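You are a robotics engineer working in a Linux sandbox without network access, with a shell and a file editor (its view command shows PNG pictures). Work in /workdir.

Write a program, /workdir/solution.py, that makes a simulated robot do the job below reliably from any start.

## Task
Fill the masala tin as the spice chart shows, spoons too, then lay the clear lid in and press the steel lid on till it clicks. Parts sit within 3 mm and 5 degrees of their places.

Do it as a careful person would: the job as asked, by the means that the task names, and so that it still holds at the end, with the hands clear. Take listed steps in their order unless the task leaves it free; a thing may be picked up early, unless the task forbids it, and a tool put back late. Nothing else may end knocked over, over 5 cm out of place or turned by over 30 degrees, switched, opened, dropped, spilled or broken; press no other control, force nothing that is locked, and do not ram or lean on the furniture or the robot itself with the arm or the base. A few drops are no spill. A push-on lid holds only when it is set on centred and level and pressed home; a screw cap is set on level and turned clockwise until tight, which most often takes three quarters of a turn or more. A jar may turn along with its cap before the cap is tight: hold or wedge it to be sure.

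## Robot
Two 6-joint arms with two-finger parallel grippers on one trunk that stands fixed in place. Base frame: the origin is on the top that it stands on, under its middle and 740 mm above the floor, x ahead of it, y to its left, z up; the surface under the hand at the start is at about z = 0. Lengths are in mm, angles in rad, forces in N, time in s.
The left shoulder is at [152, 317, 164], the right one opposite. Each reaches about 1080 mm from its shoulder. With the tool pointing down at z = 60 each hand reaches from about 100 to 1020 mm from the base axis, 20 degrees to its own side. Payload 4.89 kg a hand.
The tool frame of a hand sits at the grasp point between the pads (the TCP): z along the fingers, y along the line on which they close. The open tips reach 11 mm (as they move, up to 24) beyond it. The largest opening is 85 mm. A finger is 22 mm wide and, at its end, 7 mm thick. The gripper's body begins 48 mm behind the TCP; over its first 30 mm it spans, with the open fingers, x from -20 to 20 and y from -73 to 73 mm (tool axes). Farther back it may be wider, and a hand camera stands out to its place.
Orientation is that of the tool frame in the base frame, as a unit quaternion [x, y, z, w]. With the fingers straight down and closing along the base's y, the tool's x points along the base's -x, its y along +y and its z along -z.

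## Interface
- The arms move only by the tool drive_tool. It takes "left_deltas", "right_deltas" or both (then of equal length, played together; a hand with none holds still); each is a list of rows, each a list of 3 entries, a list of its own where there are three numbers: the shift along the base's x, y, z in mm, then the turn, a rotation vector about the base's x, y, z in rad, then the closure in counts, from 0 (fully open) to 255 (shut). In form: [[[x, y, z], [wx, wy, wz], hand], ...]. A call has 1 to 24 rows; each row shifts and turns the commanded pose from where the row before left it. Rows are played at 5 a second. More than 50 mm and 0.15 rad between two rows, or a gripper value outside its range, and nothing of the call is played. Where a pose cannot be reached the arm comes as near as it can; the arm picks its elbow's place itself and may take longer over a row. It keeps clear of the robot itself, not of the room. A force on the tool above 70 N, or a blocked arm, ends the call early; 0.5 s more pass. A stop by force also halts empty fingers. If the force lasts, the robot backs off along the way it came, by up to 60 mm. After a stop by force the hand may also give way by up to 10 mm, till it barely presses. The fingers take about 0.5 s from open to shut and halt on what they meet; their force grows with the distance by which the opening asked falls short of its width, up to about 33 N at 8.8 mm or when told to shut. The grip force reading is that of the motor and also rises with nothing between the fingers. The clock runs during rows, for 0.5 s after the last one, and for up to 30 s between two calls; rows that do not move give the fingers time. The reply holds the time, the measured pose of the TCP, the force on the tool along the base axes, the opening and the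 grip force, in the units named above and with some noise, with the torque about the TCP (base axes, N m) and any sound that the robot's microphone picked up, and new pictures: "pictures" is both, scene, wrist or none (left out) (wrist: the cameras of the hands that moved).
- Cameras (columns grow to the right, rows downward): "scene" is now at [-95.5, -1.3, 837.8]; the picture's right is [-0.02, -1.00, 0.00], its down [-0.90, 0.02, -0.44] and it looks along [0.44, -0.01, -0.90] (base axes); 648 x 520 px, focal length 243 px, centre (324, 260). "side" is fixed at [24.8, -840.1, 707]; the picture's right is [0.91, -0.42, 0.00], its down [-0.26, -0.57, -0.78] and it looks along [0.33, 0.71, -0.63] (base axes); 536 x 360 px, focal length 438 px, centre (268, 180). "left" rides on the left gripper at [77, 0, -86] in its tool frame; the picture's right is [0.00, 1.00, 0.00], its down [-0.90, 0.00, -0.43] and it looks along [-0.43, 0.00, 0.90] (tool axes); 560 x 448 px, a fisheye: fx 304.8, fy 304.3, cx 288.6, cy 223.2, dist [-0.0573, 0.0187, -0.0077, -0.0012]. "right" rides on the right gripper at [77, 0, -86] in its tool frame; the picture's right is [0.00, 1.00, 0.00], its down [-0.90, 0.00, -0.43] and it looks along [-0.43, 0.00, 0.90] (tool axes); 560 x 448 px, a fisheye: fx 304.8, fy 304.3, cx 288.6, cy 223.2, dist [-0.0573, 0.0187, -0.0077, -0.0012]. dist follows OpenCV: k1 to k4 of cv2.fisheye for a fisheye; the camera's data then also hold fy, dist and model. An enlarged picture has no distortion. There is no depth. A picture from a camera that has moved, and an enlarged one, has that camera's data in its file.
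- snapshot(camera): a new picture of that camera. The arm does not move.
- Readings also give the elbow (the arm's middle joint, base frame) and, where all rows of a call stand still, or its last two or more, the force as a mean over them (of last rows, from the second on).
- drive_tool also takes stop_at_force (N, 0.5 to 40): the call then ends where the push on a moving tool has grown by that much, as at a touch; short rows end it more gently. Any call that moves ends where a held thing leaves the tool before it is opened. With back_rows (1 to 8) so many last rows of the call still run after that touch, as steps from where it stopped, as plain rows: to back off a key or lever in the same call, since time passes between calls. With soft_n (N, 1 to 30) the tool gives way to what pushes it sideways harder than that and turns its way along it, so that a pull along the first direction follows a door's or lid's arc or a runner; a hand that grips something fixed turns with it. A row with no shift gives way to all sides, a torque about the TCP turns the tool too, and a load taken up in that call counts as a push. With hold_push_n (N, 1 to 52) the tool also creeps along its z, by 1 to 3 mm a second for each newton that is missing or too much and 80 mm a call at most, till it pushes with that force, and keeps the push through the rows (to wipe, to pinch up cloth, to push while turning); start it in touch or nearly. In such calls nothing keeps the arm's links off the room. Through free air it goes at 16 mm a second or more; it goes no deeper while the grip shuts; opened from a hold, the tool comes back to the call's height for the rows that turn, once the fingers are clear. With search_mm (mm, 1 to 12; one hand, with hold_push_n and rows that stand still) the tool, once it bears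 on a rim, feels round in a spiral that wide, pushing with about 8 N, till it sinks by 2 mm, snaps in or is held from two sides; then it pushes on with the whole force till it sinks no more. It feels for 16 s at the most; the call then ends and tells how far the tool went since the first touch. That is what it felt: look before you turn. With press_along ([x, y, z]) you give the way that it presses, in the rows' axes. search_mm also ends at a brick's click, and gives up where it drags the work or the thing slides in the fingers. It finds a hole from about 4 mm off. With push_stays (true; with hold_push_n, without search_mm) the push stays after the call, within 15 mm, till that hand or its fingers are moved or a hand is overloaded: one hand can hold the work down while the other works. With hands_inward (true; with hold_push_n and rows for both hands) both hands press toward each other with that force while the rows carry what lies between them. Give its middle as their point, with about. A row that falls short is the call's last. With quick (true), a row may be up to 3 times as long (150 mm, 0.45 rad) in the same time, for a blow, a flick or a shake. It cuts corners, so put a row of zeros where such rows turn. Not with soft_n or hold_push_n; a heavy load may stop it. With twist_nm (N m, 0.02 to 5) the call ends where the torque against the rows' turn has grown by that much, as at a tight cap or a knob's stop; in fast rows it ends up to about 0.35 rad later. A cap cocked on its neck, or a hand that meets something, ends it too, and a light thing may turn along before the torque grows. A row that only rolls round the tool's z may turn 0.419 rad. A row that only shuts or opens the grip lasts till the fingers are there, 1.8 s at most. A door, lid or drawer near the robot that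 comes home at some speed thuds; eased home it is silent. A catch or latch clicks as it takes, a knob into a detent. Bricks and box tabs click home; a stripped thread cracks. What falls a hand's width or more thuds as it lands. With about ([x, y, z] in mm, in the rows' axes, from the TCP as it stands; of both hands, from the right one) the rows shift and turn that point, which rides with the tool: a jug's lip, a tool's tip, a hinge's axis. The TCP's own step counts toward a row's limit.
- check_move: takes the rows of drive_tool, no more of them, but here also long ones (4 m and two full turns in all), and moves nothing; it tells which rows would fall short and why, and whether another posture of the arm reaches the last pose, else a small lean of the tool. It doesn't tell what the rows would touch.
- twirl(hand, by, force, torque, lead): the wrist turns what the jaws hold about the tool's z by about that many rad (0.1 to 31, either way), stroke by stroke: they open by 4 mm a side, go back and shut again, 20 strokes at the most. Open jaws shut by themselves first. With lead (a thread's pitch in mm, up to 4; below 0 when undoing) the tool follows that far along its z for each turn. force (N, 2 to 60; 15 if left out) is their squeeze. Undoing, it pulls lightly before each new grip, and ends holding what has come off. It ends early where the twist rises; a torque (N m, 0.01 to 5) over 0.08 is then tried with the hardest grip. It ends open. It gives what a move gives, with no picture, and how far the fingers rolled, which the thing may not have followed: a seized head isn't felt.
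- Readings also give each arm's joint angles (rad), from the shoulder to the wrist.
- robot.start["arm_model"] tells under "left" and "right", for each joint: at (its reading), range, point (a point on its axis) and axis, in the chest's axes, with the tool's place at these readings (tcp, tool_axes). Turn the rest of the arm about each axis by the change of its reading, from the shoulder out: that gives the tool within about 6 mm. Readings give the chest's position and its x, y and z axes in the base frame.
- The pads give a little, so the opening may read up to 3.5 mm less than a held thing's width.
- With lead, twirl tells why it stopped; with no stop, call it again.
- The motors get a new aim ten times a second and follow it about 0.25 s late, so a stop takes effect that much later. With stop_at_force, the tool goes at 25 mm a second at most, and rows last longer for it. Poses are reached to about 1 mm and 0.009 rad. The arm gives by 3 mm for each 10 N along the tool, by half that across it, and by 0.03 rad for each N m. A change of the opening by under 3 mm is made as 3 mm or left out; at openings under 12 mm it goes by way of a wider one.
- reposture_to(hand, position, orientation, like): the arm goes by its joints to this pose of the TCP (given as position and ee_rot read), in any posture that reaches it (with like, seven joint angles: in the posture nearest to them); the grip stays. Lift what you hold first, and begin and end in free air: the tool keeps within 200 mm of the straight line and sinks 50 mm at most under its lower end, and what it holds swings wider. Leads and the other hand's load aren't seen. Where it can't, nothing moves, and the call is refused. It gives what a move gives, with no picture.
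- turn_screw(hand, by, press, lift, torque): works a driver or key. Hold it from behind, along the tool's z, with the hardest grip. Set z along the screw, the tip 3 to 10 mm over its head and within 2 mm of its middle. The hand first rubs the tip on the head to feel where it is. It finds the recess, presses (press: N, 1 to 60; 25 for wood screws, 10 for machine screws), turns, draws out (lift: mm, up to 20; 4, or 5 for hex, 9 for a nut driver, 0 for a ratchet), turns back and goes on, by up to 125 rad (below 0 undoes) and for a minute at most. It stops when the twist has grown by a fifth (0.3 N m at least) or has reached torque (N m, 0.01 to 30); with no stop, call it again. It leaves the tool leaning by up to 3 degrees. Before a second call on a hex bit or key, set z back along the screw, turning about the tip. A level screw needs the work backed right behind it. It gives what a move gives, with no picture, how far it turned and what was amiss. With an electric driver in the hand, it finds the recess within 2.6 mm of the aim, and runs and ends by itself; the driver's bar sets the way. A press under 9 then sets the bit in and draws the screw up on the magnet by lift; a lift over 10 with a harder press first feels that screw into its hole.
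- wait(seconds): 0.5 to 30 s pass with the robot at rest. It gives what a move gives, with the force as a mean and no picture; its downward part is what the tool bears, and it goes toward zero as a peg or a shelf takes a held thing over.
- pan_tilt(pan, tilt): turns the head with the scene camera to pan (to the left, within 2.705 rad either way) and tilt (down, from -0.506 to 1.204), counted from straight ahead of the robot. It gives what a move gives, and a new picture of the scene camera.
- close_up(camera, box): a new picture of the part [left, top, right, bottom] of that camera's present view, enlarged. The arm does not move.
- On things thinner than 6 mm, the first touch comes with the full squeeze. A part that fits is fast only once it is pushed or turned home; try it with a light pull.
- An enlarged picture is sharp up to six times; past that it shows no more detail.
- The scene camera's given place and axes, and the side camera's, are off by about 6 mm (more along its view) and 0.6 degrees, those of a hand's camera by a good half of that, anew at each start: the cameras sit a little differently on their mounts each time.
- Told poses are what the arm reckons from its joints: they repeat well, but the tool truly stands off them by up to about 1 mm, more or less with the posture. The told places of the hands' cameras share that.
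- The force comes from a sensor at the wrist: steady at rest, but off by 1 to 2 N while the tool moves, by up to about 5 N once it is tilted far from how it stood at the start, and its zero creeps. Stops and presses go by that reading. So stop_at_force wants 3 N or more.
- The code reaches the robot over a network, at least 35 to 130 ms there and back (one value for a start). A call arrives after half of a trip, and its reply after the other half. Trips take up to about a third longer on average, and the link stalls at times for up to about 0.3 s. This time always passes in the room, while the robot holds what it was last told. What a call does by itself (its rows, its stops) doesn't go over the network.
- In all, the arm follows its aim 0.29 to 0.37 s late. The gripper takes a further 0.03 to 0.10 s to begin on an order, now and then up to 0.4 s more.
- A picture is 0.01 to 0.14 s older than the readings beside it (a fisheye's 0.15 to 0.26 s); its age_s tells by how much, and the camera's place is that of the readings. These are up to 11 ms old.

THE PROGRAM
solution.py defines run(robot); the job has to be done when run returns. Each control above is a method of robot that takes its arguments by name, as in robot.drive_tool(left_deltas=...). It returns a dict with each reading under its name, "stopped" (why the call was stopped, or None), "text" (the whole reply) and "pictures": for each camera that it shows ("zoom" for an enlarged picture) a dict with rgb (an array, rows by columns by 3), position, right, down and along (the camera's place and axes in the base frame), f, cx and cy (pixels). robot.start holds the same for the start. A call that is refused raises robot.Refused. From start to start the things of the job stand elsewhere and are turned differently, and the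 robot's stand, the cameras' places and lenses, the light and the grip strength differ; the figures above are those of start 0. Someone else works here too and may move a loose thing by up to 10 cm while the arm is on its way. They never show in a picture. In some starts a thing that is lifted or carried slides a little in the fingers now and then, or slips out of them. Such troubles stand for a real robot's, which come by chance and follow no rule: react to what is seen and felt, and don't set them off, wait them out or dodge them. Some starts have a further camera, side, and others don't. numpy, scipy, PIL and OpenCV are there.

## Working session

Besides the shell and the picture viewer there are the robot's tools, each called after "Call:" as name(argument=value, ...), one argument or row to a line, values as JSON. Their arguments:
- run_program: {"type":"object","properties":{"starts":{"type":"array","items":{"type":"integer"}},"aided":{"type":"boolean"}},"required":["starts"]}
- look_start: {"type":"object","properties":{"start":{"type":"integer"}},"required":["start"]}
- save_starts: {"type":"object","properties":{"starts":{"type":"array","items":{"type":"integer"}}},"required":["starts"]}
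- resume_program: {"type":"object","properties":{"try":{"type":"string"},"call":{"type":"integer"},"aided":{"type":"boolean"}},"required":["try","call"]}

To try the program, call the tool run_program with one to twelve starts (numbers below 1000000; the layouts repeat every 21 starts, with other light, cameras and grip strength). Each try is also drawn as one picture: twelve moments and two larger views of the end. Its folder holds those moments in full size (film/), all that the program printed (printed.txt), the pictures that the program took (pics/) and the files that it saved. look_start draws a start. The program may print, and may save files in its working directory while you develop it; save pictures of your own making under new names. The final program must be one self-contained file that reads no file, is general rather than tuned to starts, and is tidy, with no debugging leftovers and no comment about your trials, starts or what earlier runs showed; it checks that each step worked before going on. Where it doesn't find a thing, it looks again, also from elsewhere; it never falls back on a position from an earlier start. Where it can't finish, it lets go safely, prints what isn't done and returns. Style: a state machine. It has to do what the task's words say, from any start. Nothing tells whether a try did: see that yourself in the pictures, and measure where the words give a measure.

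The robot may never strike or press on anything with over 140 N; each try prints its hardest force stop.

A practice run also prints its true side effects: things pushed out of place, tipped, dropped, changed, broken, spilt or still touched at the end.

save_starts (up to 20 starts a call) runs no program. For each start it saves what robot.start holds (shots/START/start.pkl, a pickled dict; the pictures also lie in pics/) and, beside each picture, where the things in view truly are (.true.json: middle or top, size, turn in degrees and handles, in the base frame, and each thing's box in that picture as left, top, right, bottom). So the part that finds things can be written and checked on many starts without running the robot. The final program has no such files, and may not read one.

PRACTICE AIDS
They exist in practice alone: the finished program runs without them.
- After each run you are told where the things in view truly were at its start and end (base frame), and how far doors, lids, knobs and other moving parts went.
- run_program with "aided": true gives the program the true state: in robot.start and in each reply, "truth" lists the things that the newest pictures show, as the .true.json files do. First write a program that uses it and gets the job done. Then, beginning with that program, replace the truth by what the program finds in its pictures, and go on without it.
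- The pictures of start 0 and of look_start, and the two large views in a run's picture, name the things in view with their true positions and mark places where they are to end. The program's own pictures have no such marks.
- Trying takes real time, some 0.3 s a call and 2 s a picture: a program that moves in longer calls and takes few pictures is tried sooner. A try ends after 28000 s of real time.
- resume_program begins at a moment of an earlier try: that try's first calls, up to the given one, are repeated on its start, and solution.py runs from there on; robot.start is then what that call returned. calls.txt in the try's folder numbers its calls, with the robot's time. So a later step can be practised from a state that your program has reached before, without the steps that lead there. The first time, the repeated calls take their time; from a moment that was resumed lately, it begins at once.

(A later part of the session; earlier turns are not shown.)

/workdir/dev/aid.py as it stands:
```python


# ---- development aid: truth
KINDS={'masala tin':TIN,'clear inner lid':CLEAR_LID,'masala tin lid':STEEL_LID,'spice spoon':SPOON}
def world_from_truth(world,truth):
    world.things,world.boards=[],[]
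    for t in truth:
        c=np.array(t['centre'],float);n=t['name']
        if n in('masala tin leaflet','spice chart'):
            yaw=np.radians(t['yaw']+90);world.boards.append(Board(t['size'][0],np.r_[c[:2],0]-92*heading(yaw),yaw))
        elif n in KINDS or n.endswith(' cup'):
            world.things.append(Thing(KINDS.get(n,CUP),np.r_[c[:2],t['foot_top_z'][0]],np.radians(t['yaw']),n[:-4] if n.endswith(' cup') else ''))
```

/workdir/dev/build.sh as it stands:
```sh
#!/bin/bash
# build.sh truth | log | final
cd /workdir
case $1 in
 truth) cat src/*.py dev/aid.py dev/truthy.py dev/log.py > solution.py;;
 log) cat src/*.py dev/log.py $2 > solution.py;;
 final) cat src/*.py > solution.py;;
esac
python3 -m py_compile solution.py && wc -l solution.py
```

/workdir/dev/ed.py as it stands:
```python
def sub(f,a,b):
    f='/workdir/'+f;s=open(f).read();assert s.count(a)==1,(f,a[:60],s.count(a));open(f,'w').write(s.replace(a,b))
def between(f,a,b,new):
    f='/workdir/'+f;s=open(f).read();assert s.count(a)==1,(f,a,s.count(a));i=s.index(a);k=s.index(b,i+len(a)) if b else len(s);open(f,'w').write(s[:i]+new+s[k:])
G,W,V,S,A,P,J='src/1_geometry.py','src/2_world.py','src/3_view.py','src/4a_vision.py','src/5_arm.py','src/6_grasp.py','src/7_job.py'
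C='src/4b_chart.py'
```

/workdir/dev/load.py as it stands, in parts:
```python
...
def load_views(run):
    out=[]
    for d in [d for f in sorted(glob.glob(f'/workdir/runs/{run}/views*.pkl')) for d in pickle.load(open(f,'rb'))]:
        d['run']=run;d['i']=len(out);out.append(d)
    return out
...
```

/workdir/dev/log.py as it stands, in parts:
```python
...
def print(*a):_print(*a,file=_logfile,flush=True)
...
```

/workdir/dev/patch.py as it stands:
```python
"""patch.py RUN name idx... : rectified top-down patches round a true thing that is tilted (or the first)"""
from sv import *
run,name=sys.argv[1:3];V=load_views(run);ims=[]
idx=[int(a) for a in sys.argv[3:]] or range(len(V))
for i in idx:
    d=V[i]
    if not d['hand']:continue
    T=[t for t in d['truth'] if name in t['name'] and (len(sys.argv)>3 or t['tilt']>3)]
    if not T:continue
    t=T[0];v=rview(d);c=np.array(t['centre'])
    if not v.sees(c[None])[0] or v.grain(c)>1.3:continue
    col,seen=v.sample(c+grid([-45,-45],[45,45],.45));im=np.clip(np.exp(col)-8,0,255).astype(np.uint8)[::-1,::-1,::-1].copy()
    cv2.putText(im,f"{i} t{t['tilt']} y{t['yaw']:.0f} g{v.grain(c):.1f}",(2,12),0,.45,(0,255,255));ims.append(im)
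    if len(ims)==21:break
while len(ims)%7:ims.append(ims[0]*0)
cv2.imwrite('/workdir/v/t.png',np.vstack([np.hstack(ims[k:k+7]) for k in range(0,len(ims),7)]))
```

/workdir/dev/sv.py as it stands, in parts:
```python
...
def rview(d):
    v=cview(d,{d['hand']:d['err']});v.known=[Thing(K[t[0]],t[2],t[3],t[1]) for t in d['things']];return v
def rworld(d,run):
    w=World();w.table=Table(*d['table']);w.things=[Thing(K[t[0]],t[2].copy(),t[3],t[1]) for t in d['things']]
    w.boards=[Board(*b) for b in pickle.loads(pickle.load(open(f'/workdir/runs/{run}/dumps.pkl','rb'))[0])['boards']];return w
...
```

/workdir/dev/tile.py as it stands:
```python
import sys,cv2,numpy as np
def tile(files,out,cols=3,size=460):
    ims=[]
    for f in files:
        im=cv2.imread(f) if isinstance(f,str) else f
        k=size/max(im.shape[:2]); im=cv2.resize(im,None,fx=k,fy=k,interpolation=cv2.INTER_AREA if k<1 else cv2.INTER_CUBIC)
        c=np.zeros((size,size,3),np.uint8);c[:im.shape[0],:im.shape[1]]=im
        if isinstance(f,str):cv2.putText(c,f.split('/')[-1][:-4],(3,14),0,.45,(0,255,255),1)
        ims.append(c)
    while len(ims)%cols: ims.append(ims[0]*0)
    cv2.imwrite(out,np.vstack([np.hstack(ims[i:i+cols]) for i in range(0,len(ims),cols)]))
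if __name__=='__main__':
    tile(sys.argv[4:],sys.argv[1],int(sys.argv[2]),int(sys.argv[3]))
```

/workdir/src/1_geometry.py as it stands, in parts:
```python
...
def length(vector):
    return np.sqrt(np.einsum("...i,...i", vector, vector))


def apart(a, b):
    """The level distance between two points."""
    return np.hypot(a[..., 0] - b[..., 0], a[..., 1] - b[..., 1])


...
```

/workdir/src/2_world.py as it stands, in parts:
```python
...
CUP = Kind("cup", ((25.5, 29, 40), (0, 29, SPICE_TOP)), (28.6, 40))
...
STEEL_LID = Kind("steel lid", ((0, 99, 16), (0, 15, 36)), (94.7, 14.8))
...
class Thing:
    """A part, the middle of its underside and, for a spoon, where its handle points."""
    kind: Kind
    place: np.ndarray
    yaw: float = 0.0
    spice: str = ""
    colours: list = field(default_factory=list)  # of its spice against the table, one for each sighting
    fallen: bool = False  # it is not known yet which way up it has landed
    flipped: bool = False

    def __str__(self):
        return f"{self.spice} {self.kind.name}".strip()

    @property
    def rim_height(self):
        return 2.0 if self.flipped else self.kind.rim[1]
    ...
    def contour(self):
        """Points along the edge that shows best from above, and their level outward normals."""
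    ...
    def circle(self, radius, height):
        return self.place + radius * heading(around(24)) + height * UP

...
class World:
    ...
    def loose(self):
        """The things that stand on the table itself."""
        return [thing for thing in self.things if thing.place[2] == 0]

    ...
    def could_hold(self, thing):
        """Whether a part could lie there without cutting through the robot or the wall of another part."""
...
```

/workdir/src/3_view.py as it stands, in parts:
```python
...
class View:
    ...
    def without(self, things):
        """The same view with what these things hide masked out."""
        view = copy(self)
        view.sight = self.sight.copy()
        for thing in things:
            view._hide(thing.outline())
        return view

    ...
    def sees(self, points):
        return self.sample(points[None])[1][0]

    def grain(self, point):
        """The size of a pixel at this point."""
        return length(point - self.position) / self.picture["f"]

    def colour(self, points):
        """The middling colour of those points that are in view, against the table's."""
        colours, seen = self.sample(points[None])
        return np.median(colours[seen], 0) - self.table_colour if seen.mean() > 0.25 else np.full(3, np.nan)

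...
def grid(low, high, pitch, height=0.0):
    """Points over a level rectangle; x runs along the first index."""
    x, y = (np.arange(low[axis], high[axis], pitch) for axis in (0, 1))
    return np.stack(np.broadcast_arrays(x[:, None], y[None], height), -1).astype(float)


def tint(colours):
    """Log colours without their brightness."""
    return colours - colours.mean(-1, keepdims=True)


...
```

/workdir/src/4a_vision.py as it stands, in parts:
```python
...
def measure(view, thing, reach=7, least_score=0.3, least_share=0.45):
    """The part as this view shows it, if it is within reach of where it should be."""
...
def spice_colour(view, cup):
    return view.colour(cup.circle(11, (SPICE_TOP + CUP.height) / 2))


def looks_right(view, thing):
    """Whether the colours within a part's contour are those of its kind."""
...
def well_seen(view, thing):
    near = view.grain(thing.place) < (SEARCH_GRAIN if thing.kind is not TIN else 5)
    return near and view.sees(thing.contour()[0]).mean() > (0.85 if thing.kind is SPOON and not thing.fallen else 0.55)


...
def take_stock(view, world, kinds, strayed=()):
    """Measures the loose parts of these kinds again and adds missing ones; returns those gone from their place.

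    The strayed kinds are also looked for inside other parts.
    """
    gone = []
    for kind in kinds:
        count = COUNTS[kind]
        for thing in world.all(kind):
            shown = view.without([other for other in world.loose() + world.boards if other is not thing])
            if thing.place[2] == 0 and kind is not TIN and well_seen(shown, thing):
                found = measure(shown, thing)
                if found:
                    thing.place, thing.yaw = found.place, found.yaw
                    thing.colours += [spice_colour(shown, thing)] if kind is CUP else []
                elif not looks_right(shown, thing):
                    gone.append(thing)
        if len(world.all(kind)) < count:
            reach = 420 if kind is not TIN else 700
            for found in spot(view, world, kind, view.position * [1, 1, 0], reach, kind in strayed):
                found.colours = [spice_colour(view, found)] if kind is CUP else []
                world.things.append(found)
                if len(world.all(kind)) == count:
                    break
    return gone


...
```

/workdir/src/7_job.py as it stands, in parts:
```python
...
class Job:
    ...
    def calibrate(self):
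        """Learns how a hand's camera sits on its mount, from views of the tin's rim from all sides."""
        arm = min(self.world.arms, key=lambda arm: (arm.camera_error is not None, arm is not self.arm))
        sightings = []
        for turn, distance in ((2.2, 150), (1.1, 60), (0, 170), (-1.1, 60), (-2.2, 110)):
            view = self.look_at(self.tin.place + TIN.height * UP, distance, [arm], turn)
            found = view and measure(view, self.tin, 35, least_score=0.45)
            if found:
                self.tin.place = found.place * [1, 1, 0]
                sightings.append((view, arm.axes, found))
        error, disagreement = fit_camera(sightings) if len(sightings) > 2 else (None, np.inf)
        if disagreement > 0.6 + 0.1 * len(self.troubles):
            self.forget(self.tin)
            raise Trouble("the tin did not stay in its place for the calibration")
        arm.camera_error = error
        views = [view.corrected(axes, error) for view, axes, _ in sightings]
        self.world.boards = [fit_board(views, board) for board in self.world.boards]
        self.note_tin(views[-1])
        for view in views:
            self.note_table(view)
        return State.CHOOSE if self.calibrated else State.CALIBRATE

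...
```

Call:
run_program(
  starts=[11,1,17,20],
  aided=true,
)

```text
start 11: the program ran to its end; ended at 801 s after 658 calls; force stops 0; side effects: none; picture: runs/039_start11/film.png
truly, at the start (base frame, mm): masala tin middle [207.0, 93.0, 33.0], turned -125.0 degrees; salt cup middle [72.0, -249.0, 20.0], turned 15.0 degrees; turmeric cup middle [-17.0, 147.0, 20.0], turned -14.0 degrees; mustard cup middle [547.0, 282.0, 20.0], turned -37.0 degrees; coriander cup middle [462.0, 132.0, 20.0], turned -126.0 degrees; chilli cup middle [351.0, 202.0, 20.0], turned 130.0 degrees; cardamom cup middle [174.0, -133.0, 20.0], turned -160.0 degrees; cumin cup middle [378.0, 82.0, 20.0], turned -129.0 degrees; spice spoon middle [44.0, 223.0, 5.0], turned -168.0 degrees; spice spoon middle [474.0, 353.0, 5.0], turned 161.0 degrees; clear inner lid middle [252.0, 396.0, 9.0], turned -43.0 degrees; masala tin lid middle [-94.0, -188.0, 18.0], turned -131.0 degrees; masala tin leaflet middle [659.0, 90.0, 133.0], turned -124.0 degrees; spice chart middle [400.0, -255.0, 133.0], turned -118.0 degrees
truly, at the end (base frame, mm): masala tin middle [207.0, 93.0, 33.0], turned -125.0 degrees; salt cup middle [208.0, 94.0, 24.0], turned -110.0 degrees; turmeric cup middle [156.0, 123.0, 24.0], turned 16.0 degrees; mustard cup middle [154.0, 63.0, 24.0], turned 117.0 degrees; coriander cup middle [316.0, 23.0, 28.0], turned 96.0 degrees; chilli cup middle [351.0, 202.0, 20.0], turned 130.0 degrees; cardamom cup middle [176.0, -137.0, 20.0], turned -162.0 degrees; cumin cup middle [378.0, 82.0, 20.0], turned -128.0 degrees; spice spoon middle [44.0, 223.0, 5.0], turned -168.0 degrees; spice spoon middle [474.0, 353.0, 5.0], turned 161.0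 degrees; clear inner lid middle [252.0, 396.0, 9.0], turned -43.0 degrees; masala tin lid middle [-94.0, -188.0, 18.0], turned -131.0 degrees; spice chart middle [400.0, -255.0, 133.0], turned -118.0 degrees
JUDGE salt 1.4 ring [203.8 146.8  37.8  37.3 147.3 240.8] yaw -66.8 spoons [(157.8, -11, 5.0), (355.5, -42, 5.0)] lids [(306.3, 9.0), (411.8, 18.0)] tilts [('coriander cup', 87)]
closed False troubles ['dropped', 'dropped', 'dropped', 'dropped', 'the coriander cup is out of reach'] tries coriander cup:dr1ap3

start 1: the program ran to its end; ended at 332 s after 217 calls; force stops 0; side effects: none; picture: runs/039_start1/film.png
truly, at the start (base frame, mm): masala tin middle [276.0, 186.0, 33.0], turned -96.0 degrees; salt cup middle [292.0, -178.0, 20.0], turned 54.0 degrees; turmeric cup middle [109.0, 22.0, 20.0], turned -161.0 degrees; mustard cup middle [420.0, 549.0, 20.0], turned 149.0 degrees; coriander cup middle [445.0, 171.0, 20.0], turned 36.0 degrees; chilli cup middle [214.0, 345.0, 20.0], turned -109.0 degrees; cardamom cup middle [222.0, 0.0, 20.0], turned 123.0 degrees; cumin cup middle [362.0, -2.0, 20.0], turned 158.0 degrees; spice spoon middle [480.0, 447.0, 5.0], turned -5.0 degrees; spice spoon middle [382.0, 412.0, 5.0], turned 160.0 degrees; clear inner lid middle [246.0, 589.0, 9.0], turned 83.0 degrees; masala tin lid middle [90.0, -210.0, 18.0], turned 163.0 degrees; spice chart middle [583.0, -80.0, 133.0], turned -91.0 degrees; masala tin leaflet middle [653.0, 424.0, 133.0], turned -93.0 degrees
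truly, at the end (base frame, mm): masala tin middle [276.0, 186.0, 33.0], turned -96.0 degrees; salt cup middle [292.0, -178.0, 20.0], turned 54.0 degrees; turmeric cup middle [109.0, 22.0, 20.0], turned -161.0 degrees; mustard cup middle [420.0, 549.0, 20.0], turned 149.0 degrees; coriander cup middle [445.0, 171.0, 20.0], turned 36.0 degrees; chilli cup middle [214.0, 345.0, 20.0], turned -109.0 degrees; cardamom cup middle [222.0, 0.0, 20.0], turned 123.0 degrees; cumin cup middle [362.0, -2.0, 20.0], turned 158.0 degrees; spice spoon middle [480.0, 447.0, 5.0], turned -5.0 degrees; spice spoon middle [382.0, 412.0, 5.0], turned 160.0 degrees; clear inner lid middle [246.0, 589.0, 9.0], turned 83.0 degrees; masala tin lid middle [90.0, -210.0, 18.0], turned 163.0 degrees; masala tin leaflet middle [653.0, 424.0, 133.0], turned -93.0 degrees
JUDGE salt 364.4 ring [126.4 182.  347.6 253.9 155.8 158.7] yaw 146.8 spoons [(331.7, -62, 5.0), (248.4, 103, 5.0)] lids [(404.1, 9.0), (437.5, 18.0)] tilts []
closed False troubles [] tries

start 17: the program ran to its end; ended at 428 s after 341 calls; force stops 0; side effects: none; picture: runs/039_start17/film.png
truly, at the start (base frame, mm): masala tin middle [329.0, 96.0, 33.0], turned -94.0 degrees; salt cup middle [374.0, -198.0, 20.0], turned 79.0 degrees; turmeric cup middle [92.0, -34.0, 20.0], turned 4.0 degrees; mustard cup middle [504.0, 351.0, 20.0], turned 66.0 degrees; coriander cup middle [183.0, 200.0, 20.0], turned 169.0 degrees; chilli cup middle [316.0, 248.0, 20.0], turned -162.0 degrees; cardamom cup middle [465.0, -76.0, 20.0], turned 60.0 degrees; cumin cup middle [411.0, 245.0, 20.0], turned 155.0 degrees; spice spoon middle [303.0, 333.0, 5.0], turned -30.0 degrees; spice spoon middle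 [373.0, 367.0, 5.0], turned 19.0 degrees; clear inner lid middle [324.0, 539.0, 9.0], turned 96.0 degrees; masala tin lid middle [153.0, -253.0, 18.0], turned -174.0 degrees; spice chart middle [645.0, -41.0, 133.0], turned -97.0 degrees; masala tin leaflet middle [663.0, 359.0, 133.0], turned -94.0 degrees
truly, at the end (base frame, mm): masala tin middle [329.0, 96.0, 33.0], turned -94.0 degrees; salt cup middle [331.0, 95.0, 24.0], turned 106.0 degrees; turmeric cup middle [275.0, 121.0, 32.0], turned -90.0 degrees; mustard cup middle [300.0, 41.0, 24.0], turned 107.0 degrees; coriander cup middle [183.0, 200.0, 20.0], turned 169.0 degrees; chilli cup middle [316.0, 248.0, 20.0], turned -162.0 degrees; cardamom cup middle [465.0, -76.0, 20.0], turned 60.0 degrees; cumin cup middle [411.0, 245.0, 20.0], turned 155.0 degrees; spice spoon middle [303.0, 333.0, 5.0], turned -30.0 degrees; spice spoon middle [373.0, 367.0, 5.0], turned 19.0 degrees; clear inner lid middle [324.0, 539.0, 9.0], turned 96.0 degrees; masala tin lid middle [153.0, -253.0, 18.0], turned -174.0 degrees; masala tin leaflet middle [663.0, 359.0, 133.0], turned -94.0 degrees
JUDGE salt 2.2 ring [211.6 153.1  95.6  73.3 130.9 160.4] yaw -100.2 spoons [(181.2, 160, 5.0), (214.1, -151, 5.0)] lids [(443.0, 9.0), (390.9, 18.0)] tilts [('turmeric cup', 87)]
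closed False troubles ['dropped', 'dropped', 'dropped'] tries salt cup:dr1nu1

start 20: the program ran to its end; ended at 407 s after 319 calls; force stops 0; side effects: none; picture: runs/039_start20/film.png
truly, at the start (base frame, mm): masala tin middle [331.0, -90.0, 33.0], turned -91.0 degrees; salt cup middle [366.0, -262.0, 20.0], turned 112.0 degrees; turmeric cup middle [70.0, -145.0, 20.0], turned 89.0 degrees; mustard cup middle [331.0, 95.0, 20.0], turned 145.0 degrees; coriander cup middle [499.0, -70.0, 20.0], turned -162.0 degrees; chilli cup middle [151.0, -98.0, 20.0], turned -5.0 degrees; cardamom cup middle [489.0, 66.0, 20.0], turned -85.0 degrees; cumin cup middle [488.0, -168.0, 20.0], turned 74.0 degrees; spice spoon middle [415.0, 54.0, 5.0], turned 71.0 degrees; spice spoon middle [488.0, 363.0, 5.0], turned 65.0 degrees; clear inner lid middle [151.0, 177.0, 9.0], turned 51.0 degrees; masala tin lid middle [297.0, -448.0, 18.0], turned -85.0 degrees; spice chart middle [651.0, -230.0, 133.0], turned -95.0 degrees; masala tin leaflet middle [675.0, 146.0, 133.0], turned -95.0 degrees
truly, at the end (base frame, mm): masala tin middle [331.0, -90.0, 33.0], turned -91.0 degrees; salt cup middle [331.0, -89.0, 24.0], turned 87.0 degrees; turmeric cup middle [208.0, -279.0, 28.0], turned 75.0 degrees; mustard cup middle [297.0, -140.0, 24.0], turned 63.0 degrees; coriander cup middle [499.0, -70.0, 20.0], turned -162.0 degrees; chilli cup middle [150.0, -97.0, 20.0], turned -5.0 degrees; cardamom cup middle [489.0, 66.0, 20.0], turned -85.0 degrees; cumin cup middle [488.0, -168.0, 20.0], turned 74.0 degrees; spice spoon middle [415.0, 54.0, 5.0], turned 71.0 degrees; spice spoon middle [488.0, 363.0, 5.0], turned 65.0 degrees; clear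 inner lid middle [151.0, 177.0, 9.0], turned 51.0 degrees; masala tin lid middle [297.0, -448.0, 18.0], turned -85.0 degrees
JUDGE salt 1.0 ring [224.8 111.6  57.3 165.3 233.4 206.8] yaw 52.3 spoons [(107.0, 109, 5.0), (422.5, 103, 5.0)] lids [(322.0, 9.0), (359.6, 18.0)] tilts [('turmeric cup', 87)]
closed False troubles ['dropped', 'dropped', 'dropped'] tries
```

```bash
cd /workdir && for s in 11 1 17 20; do echo == $s; grep "DROP\|Not " runs/039_start$s/log.txt | cut -c1-120; done
```

```text
== 11
   DROP salt cup from [141.2 -34.9  81.7] r 144 -> [([152.0, -80.0, 20.0], 0), ([152.0, -80.0, 20.0], 0)]
   DROP mustard cup from [432.3  40.6  72. ] r 231 -> [([463.0, 46.0, 20.0], 0), ([463.0, 46.0, 20.0], 0)]
   DROP turmeric cup from [ 29.4 141.4  68.5] r 184 -> [([-7.0, 154.0, 20.0], 0), ([-7.0, 154.0, 20.0], 0)]
   DROP coriander cup from [287.5  64.   82.6] r 85 -> [([333.0, 77.0, 56.0], 17), ([333.0, 77.0, 56.0], 17)]
Not found: cup
Not done: the tin is not filled and closed.
== 1
Not found: steel lid
Not done: the tin is not filled and closed.
== 17
   DROP salt cup from [329.6  95.6  81.8] r 0 -> [([331.0, 85.0, 24.0], 0), ([331.0, 85.0, 24.0], 0)]
   DROP mustard cup from [491.4 134.9  55.4] r 167 -> [([494.0, 170.0, 20.0], 0), ([494.0, 170.0, 20.0], 0)]
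   DROP turmeric cup from [269.5  98.8  82.1] r 60 -> [([275.0, 121.0, 32.0], 87), ([275.0, 121.0, 32.0], 87)]
Not found: cup
Not done: the tin is not filled and closed.
== 20
   DROP salt cup from [330.3 -89.5  82.1] r 1 -> [([341.0, -138.0, 24.0], 0), ([341.0, -138.0, 24.0], 0)]
   DROP mustard cup from [327.5  75.3  81.4] r 165 -> [([331.0, 91.0, 20.0], 0), ([331.0, 91.0, 20.0], 0)]
   DROP turmeric cup from [232.8 -97.3  82. ] r 98 -> [([212.0, -256.0, 28.0], 87), ([219.0, -184.0, 28.0], 87)]
Not found: cup
Not done: the tin is not filled and closed.
```

```bash
cd /workdir/dev && head -8 ../runs/039_start1/log.txt | cut -c1-250; cat > why.py <<'E'
"""why.py RUN name : how each view scores the true thing"""
from sv import *
np.set_printoptions(suppress=True,precision=2,linewidth=200)
run,name=sys.argv[1:3];V=load_views(run);n=0
for d in V:
    if not d['hand'] or d['state'] not in('search','calibrate'):continue
    v=rview(d);T=[t for t in v.true if name in str(t)]
    if not T:continue
    t=T[0];w=rworld(d,run);s=v.without([x for x in w.loose() if apart(x.place,t.place)>15]+w.boards)
    vis=s.sees(t.contour()[0]).mean()
    if vis<.25:continue
    f=measure(s,t,7,0,-1);print(d['i'],d['hand'],np.round(d['readings'][d['hand']+'_position']),'g%.2f vis %.2f'%(v.grain(t.place),vis),(f.place-t.place)[:2],'sc%.2f sh%.2f'%(f.score,f.share),looks_right(s,f),w.could_hold(f));n+=1
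    if n>15:break
E
python3 why.py 039_start1 steel
```

```text
[0] t15 cpu0.5 survey None 
[11] t16 cpu1.5 read_chart None 
[13] t19 cpu0.2 search None tin[285. 182.]
   camera 5 [-4.4  1.3 -3.2  1.1 -2.7 -0. ] spread 0.13
   locate tin [278.6 181.2  -0. ] -> [276.4 185.7   0. ] view None
[14] t39 cpu7.1 calibrate None tin[276. 186.] cup[215. 347.] cup[362.  -3.] cup[446. 170.] cup[108.  22.] cup[223.   1.]
   camera 5 [-1.8 -1.6  8.  -3.5 -3.8  0. ] spread 0.21
[29] t66 cpu6.9 calibrate None tin[276. 185.] cup[215. 345.] cup[363.  -4.] cup[446. 170.] cup[108.  22.] cup[222.  -1.] spo[382. 410.]
8 left [274. 190. 236.] g1.77 vis 0.36 [-4.27  0.63] sc0.78 sh1.00 False True
15 right [276. 183. 176.] g1.77 vis 0.31 [7.23 6.  ] sc0.54 sh0.93 False True
16 right [ 280. -100.  200.] g1.30 vis 0.70 [ 1.29 -0.69] sc0.87 sh1.00 True True
17 left [ 80. 159. 199.] g1.56 vis 0.57 [-0.8  0.5] sc0.77 sh0.98 False True
18 left [ 100. -120.  200.] g1.08 vis 0.90 [0.41 0.89] sc0.85 sh1.00 False True
19 left [ 240. -319.  200.] g1.25 vis 0.46 [3.63 0.17] sc0.85 sh0.95 False True
22 right [-120. -240.  199.] g1.30 vis 1.00 [ 2.46 -0.47] sc0.62 sh1.00 False True
25 right [ 140. -246.  188.] g0.96 vis 0.81 [ 0.92 -0.26] sc0.83 sh1.00 False True
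28 left [199.  80. 200.] g1.35 vis 0.50 [0.11 2.19] sc0.89 sh1.00 False True
30 left [280. -60. 140.] g1.10 vis 0.65 [1.53 2.82] sc0.78 sh0.95 False True
33 right [ -20. -180.  140.] g0.94 vis 0.84 [0.04 0.12] sc0.72 sh1.00 False True
39 right [ 142. -257.  131.] g0.78 vis 0.81 [ 0.86 -0.5 ] sc0.75 sh0.95 False True
44 right [281. -60. 260.] g1.27 vis 0.49 [2.34 1.63] sc0.78 sh0.94 False True
45 right [ 160. -120.  260.] g1.14 vis 1.00 [1.15 0.05] sc0.87 sh1.00 False True
48 left [ 79. 160. 260.] g1.69 vis 0.93 [-0.18  2.19] sc0.82 sh0.99 False True
49 left [ 260. -280.  260.] g1.21 vis 0.28 [2.47 0.77] sc0.63 sh1.00 False True
```

```bash
cd /workdir/dev && python3 sv.py 039_start1:18 25 45 && python3 - <<'E'
from sv import *
np.set_printoptions(suppress=True,precision=2,linewidth=200)
V=load_views('039_start1')
for i in(16,18,22,25,33,39,45):
    v=rview(V[i]);t=[t for t in v.true if t.kind is STEEL_LID][0];disc=v.colour(t.circle(55,14.8));print(i,disc,length(tint(disc)),v.colour(t.circle(6,36)),np.exp(v.table_colour)-8)
E
```

```text
16 [0.85 0.72 0.88] 0.12021135 [-0.22 -0.35 -0.16] [100.45 116.77  97.98]
18 [0.53 0.41 0.56] 0.10906832 [-0.77 -0.94 -0.78] [111.37 130.78 109.19]
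22 [0.4  0.27 0.38] 0.09694277 [-0.59 -0.77 -0.64] [ 97.22 113.77  94.34]
25 [0.55 0.43 0.62] 0.13019009 [0.17 0.04 0.25] [ 93.   108.14  89.01]
33 [0.42 0.28 0.36] 0.095789365 [-0.55 -0.72 -0.58] [ 99.89 117.    97.  ]
39 [0.55 0.44 0.62] 0.12430761 [-0.02 -0.15  0.06] [ 90.49 105.05  86.01]
45 [0.58 0.47 0.63] 0.11672194 [ 0.06 -0.07  0.14] [ 96.15 112.16  92.96]
```

View /workdir/v/show.png

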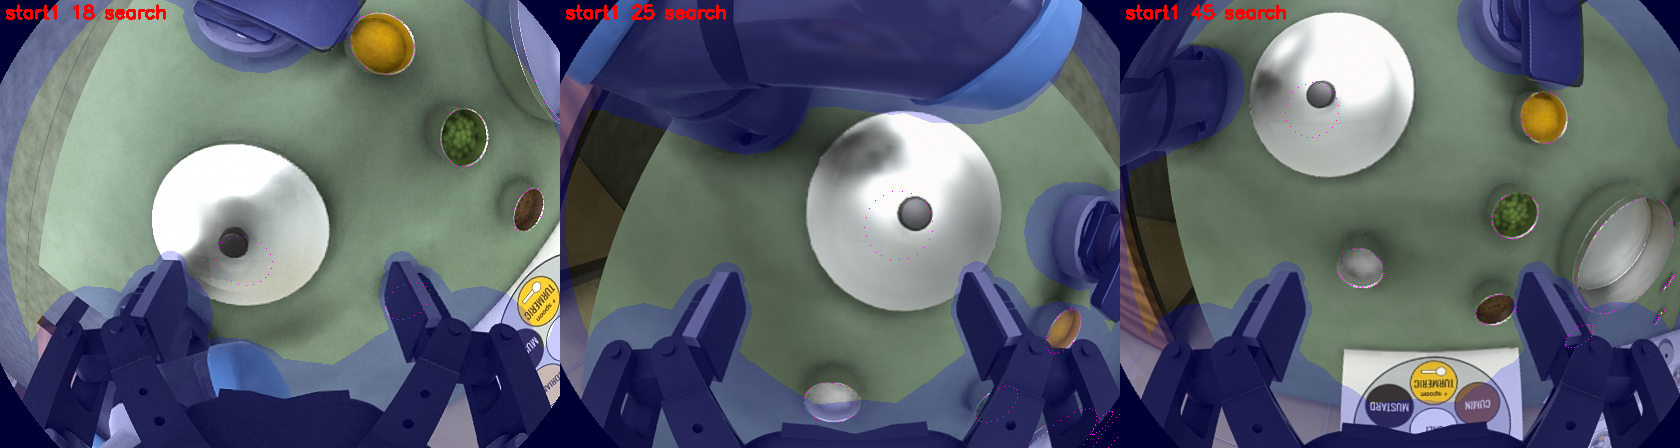

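```bash
cd /workdir/dev && python3 - <<'E'
from sv import *
np.set_printoptions(suppress=True,precision=2,linewidth=200)
V=load_views('039_start1')
for d in V[:50]:
    c=[t for t in d['things'] if t[0]=='cup' and apart(t[2],np.array([90,-210]))<40]
    if c:
        t=Thing(CUP,c[0][2]);v=rview(V[d['i']-1])
        if well_seen(v,t):f=measure(v,t,7,0,-1);print(d['i']-1,t.place,'g%.2f vis %.2f sc %.2f sh %.2f'%(v.grain(t.place),v.sees(t.contour()[0]).mean(),f.score,f.share),spice_colour(v,t))
E
cat t_kind.py t_kind2.py
```

```text
16 [ 106.26 -218.44    0.  ] g1.28 vis 0.56 sc 0.56 sh 0.63 [-0.22 -0.35 -0.18]
18 [ 106.26 -218.44    0.  ] g1.09 vis 1.00 sc 0.09 sh 0.19 [0.2  0.09 0.25]
25 [ 106.26 -218.44    0.  ] g0.95 vis 1.00 sc 0.11 sh 0.10 [0.68 0.56 0.74]
30 [ 106.26 -218.44    0.  ] g1.10 vis 1.00 sc 0.13 sh 0.30 [0.25 0.13 0.3 ]
33 [ 106.26 -218.44    0.  ] g0.97 vis 1.00 sc 0.05 sh 0.12 [0.39 0.21 0.19]
39 [ 106.26 -218.44    0.  ] g0.78 vis 1.00 sc 0.10 sh 0.12 [0.61 0.49 0.68]
from sv import *
rows=[]
for r in sys.argv[2:]:
    for d in load_views(r):
        if not d['hand'] or d['err'] is None or d['state'] not in('search','inspect','approach') or (r=='031_start7' and d['i']>105):continue
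        v=rview(d);w=rworld(d,r);T=v.true
        for kind in (CUP,CLEAR_LID,STEEL_LID,TIN):
            w.things=[t for t in T if t.kind is not kind and (kind is not TIN or t.place[2]==0)]
            if kind is CUP and any(t.kind in(CLEAR_LID,STEEL_LID) and t.place[2]>9 for t in T):continue
            DBG.clear();list(spot(v,w,kind,v.position*[1,1,0],420,True))
            for f,s,ok in DBG:
                true=any(t.kind is kind and length(t.place-f.place)<9 for t in T)
                R=kind.radius*1.3;P=f.place+kind.rim[1]*UP+grid([-40,-40],[40,40],1)*R/40
                rows.append(dict(kind=kind.name,run=r,i=d['i'],place=f.place,true=true,ok=ok,score=f.score,share=f.share,patch=v.sample(P)[0]))
pickle.dump(rows,open(sys.argv[1],'wb'))
from load import *
import collections
np.set_printoptions(suppress=True,precision=2,linewidth=200)
R=sum([pickle.load(open(f,'rb')) for f in glob.glob('/tmp/kd?.pkl')],[])
G=collections.defaultdict(list)
for r in R:G[r['kind']+' %d'%r['place'][2],r['true'],bool(r['ok'])].append(r)
ims=[]
for k in sorted(G):
    g=G[k];print(k,len(g),*[np.percentile([r[x] for r in g],[0,5,50,95,100]) for x in('score','share')])
    if k[2] or k[1]:
        g=sorted(g,key=lambda r:(r['score']+r['share'])*(1 if k[1] else -1))[:20]
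        row=[np.clip(np.exp(r['patch'])-8,0,255).astype(np.uint8)[...,::-1] for r in g];row+=[row[0]*0]*(20-len(row));im=np.hstack(row).copy();cv2.putText(im,str(k),(2,12),0,.45,(0,255,255));ims.append(im)
cv2.imwrite('/workdir/v/t.png',np.vstack(ims))Traceback (most recent call last):
  File "<stdin>", line 8, in <module>
AttributeError: 'NoneType' object has no attribute 'score'
```

```bash
cd /workdir/dev && python3 - <<'E'
from ed import *
sub(W,"    fallen: bool","    misses: int = 0  # how many views in a row have not borne it out\n    fallen: bool")
sub(S,'''                if found:
                    thing.place, thing.yaw = found.place, found.yaw
''','''                thing.misses = 0 if found else thing.misses + 1
                if found:
                    thing.place, thing.yaw = found.place, found.yaw
''')
sub(S,"elif not looks_right(shown, thing):","elif thing.misses > 1 or not looks_right(shown, thing):")
sub('dev/patch.py',"grid([-45,-45],[45,45],.45)","grid([-45,-45],[45,45],.45)*(1 if 'spoon' in name else 1.6)")
sub('dev/patch.py',"len(ims)==21","len(ims)==14")
E
python3 patch.py 039_start17 turmeric; cp ../v/t.png /tmp/a.png; python3 patch.py 039_start20 turmeric; cp ../v/t.png /tmp/b.png;  python3 patch.py 039_start11 coriander; python3 -c "
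import cv2,numpy as np
cv2.imwrite('/workdir/v/t.png',np.vstack([cv2.imread(f) for f in('/tmp/a.png','/tmp/b.png','/workdir/v/t.png')]))"; python3 - <<'E'
from load import *
for r,n in(('039_start20','turmeric'),('039_start17','turmeric'),('039_start11','coriander')):
    L=[str([(t['centre'],t['yaw'],t['tilt']) for t in d['truth'] if n in t['name'] and t['tilt']>0]) for d in load_views(r)]
    import itertools
    print(r,[(k,len(list(g))) for k,g in itertools.groupby([l for l in L if l!='[]'])][:12])
print([t for t in load_views('039_start17')[-1]['truth'] if 'turm' in t['name']])
E
```

```text
039_start20 [('[([219.0, -184.0, 28.0], -99.0, 87)]', 1), ('[([208.0, -279.0, 28.0], 75.0, 87)]', 43)]
039_start17 [('[([275.0, 121.0, 32.0], -90.0, 87)]', 45)]
039_start11 [('[([462.0, 132.0, 34.0], -125.0, 1)]', 1), ('[([333.0, 77.0, 56.0], -157.0, 17)]', 91), ('[([333.0, 28.0, 32.0], 110.0, 67)]', 1), ('[([316.0, 23.0, 28.0], 96.0, 87)]', 42)]
[{'name': 'turmeric cup', 'centre': [275.0, 121.0, 32.0], 'size': [58.0, 58.0, 40.0], 'yaw': -90.0, 'tilt': 87, 'foot_top_z': [-3.0, 67.0]}]
```

View /workdir/v/t.png

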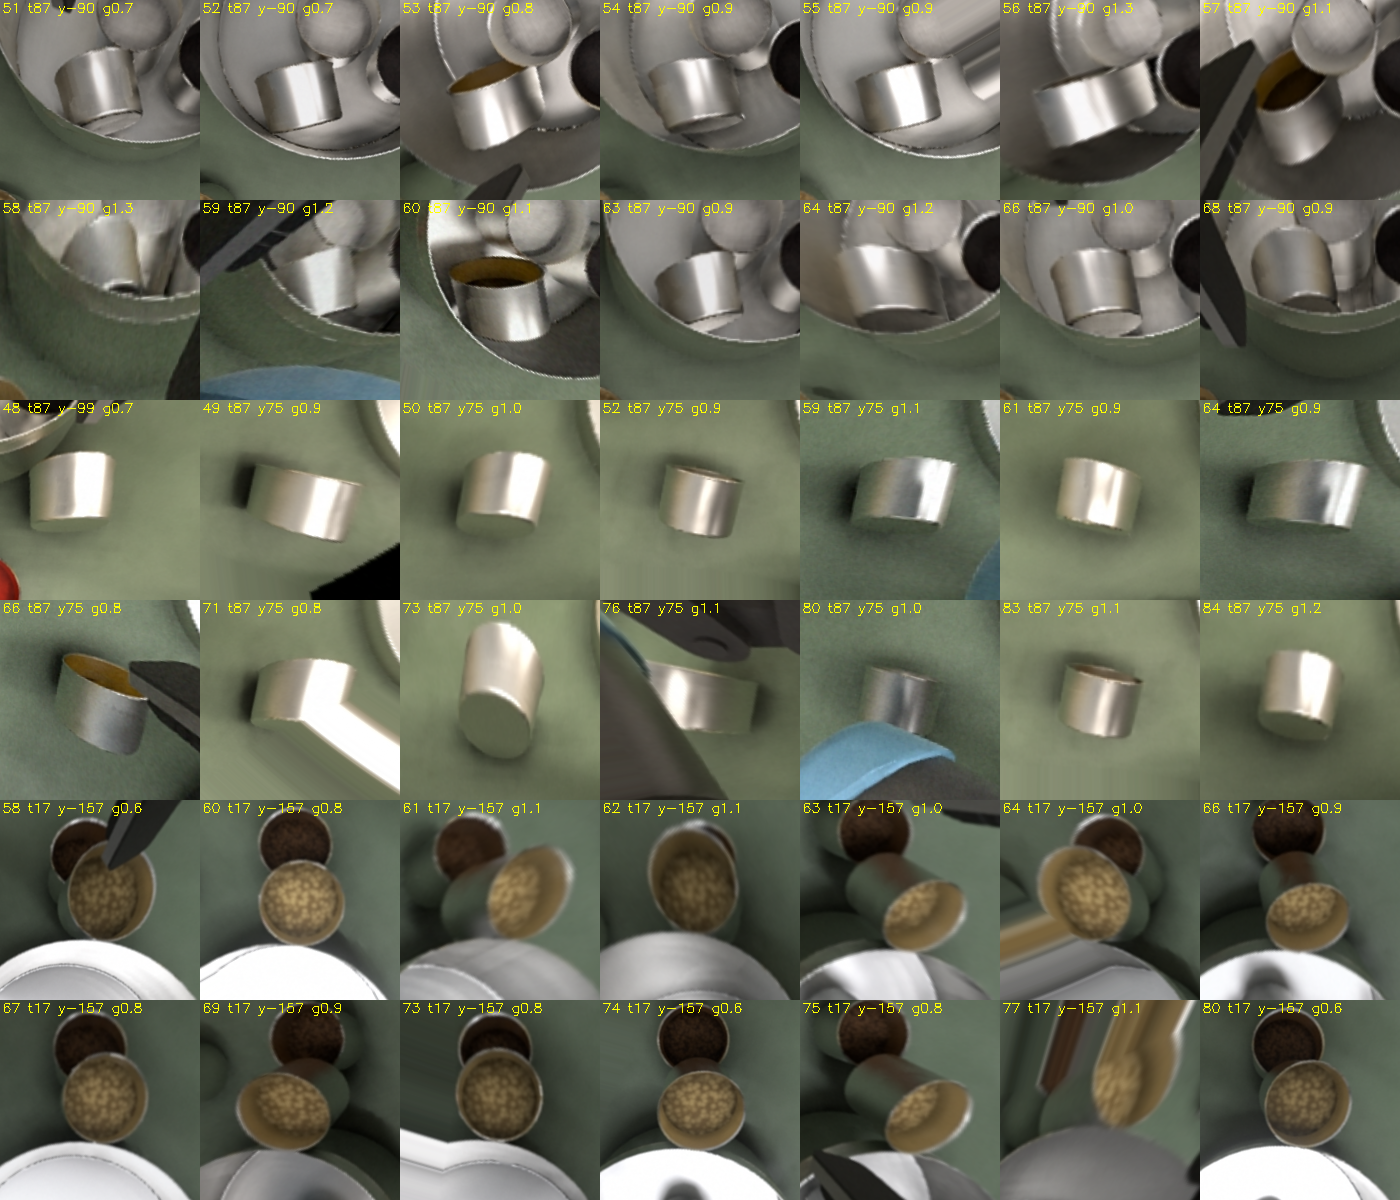

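```bash
cd /workdir/dev && ./build.sh log; df -h /workdir | tail -1; du -sh ../runs
```

```text
2089 solution.py
/dev/vda        252G  5.1G   77G   7% /
3.3G	../runs
```

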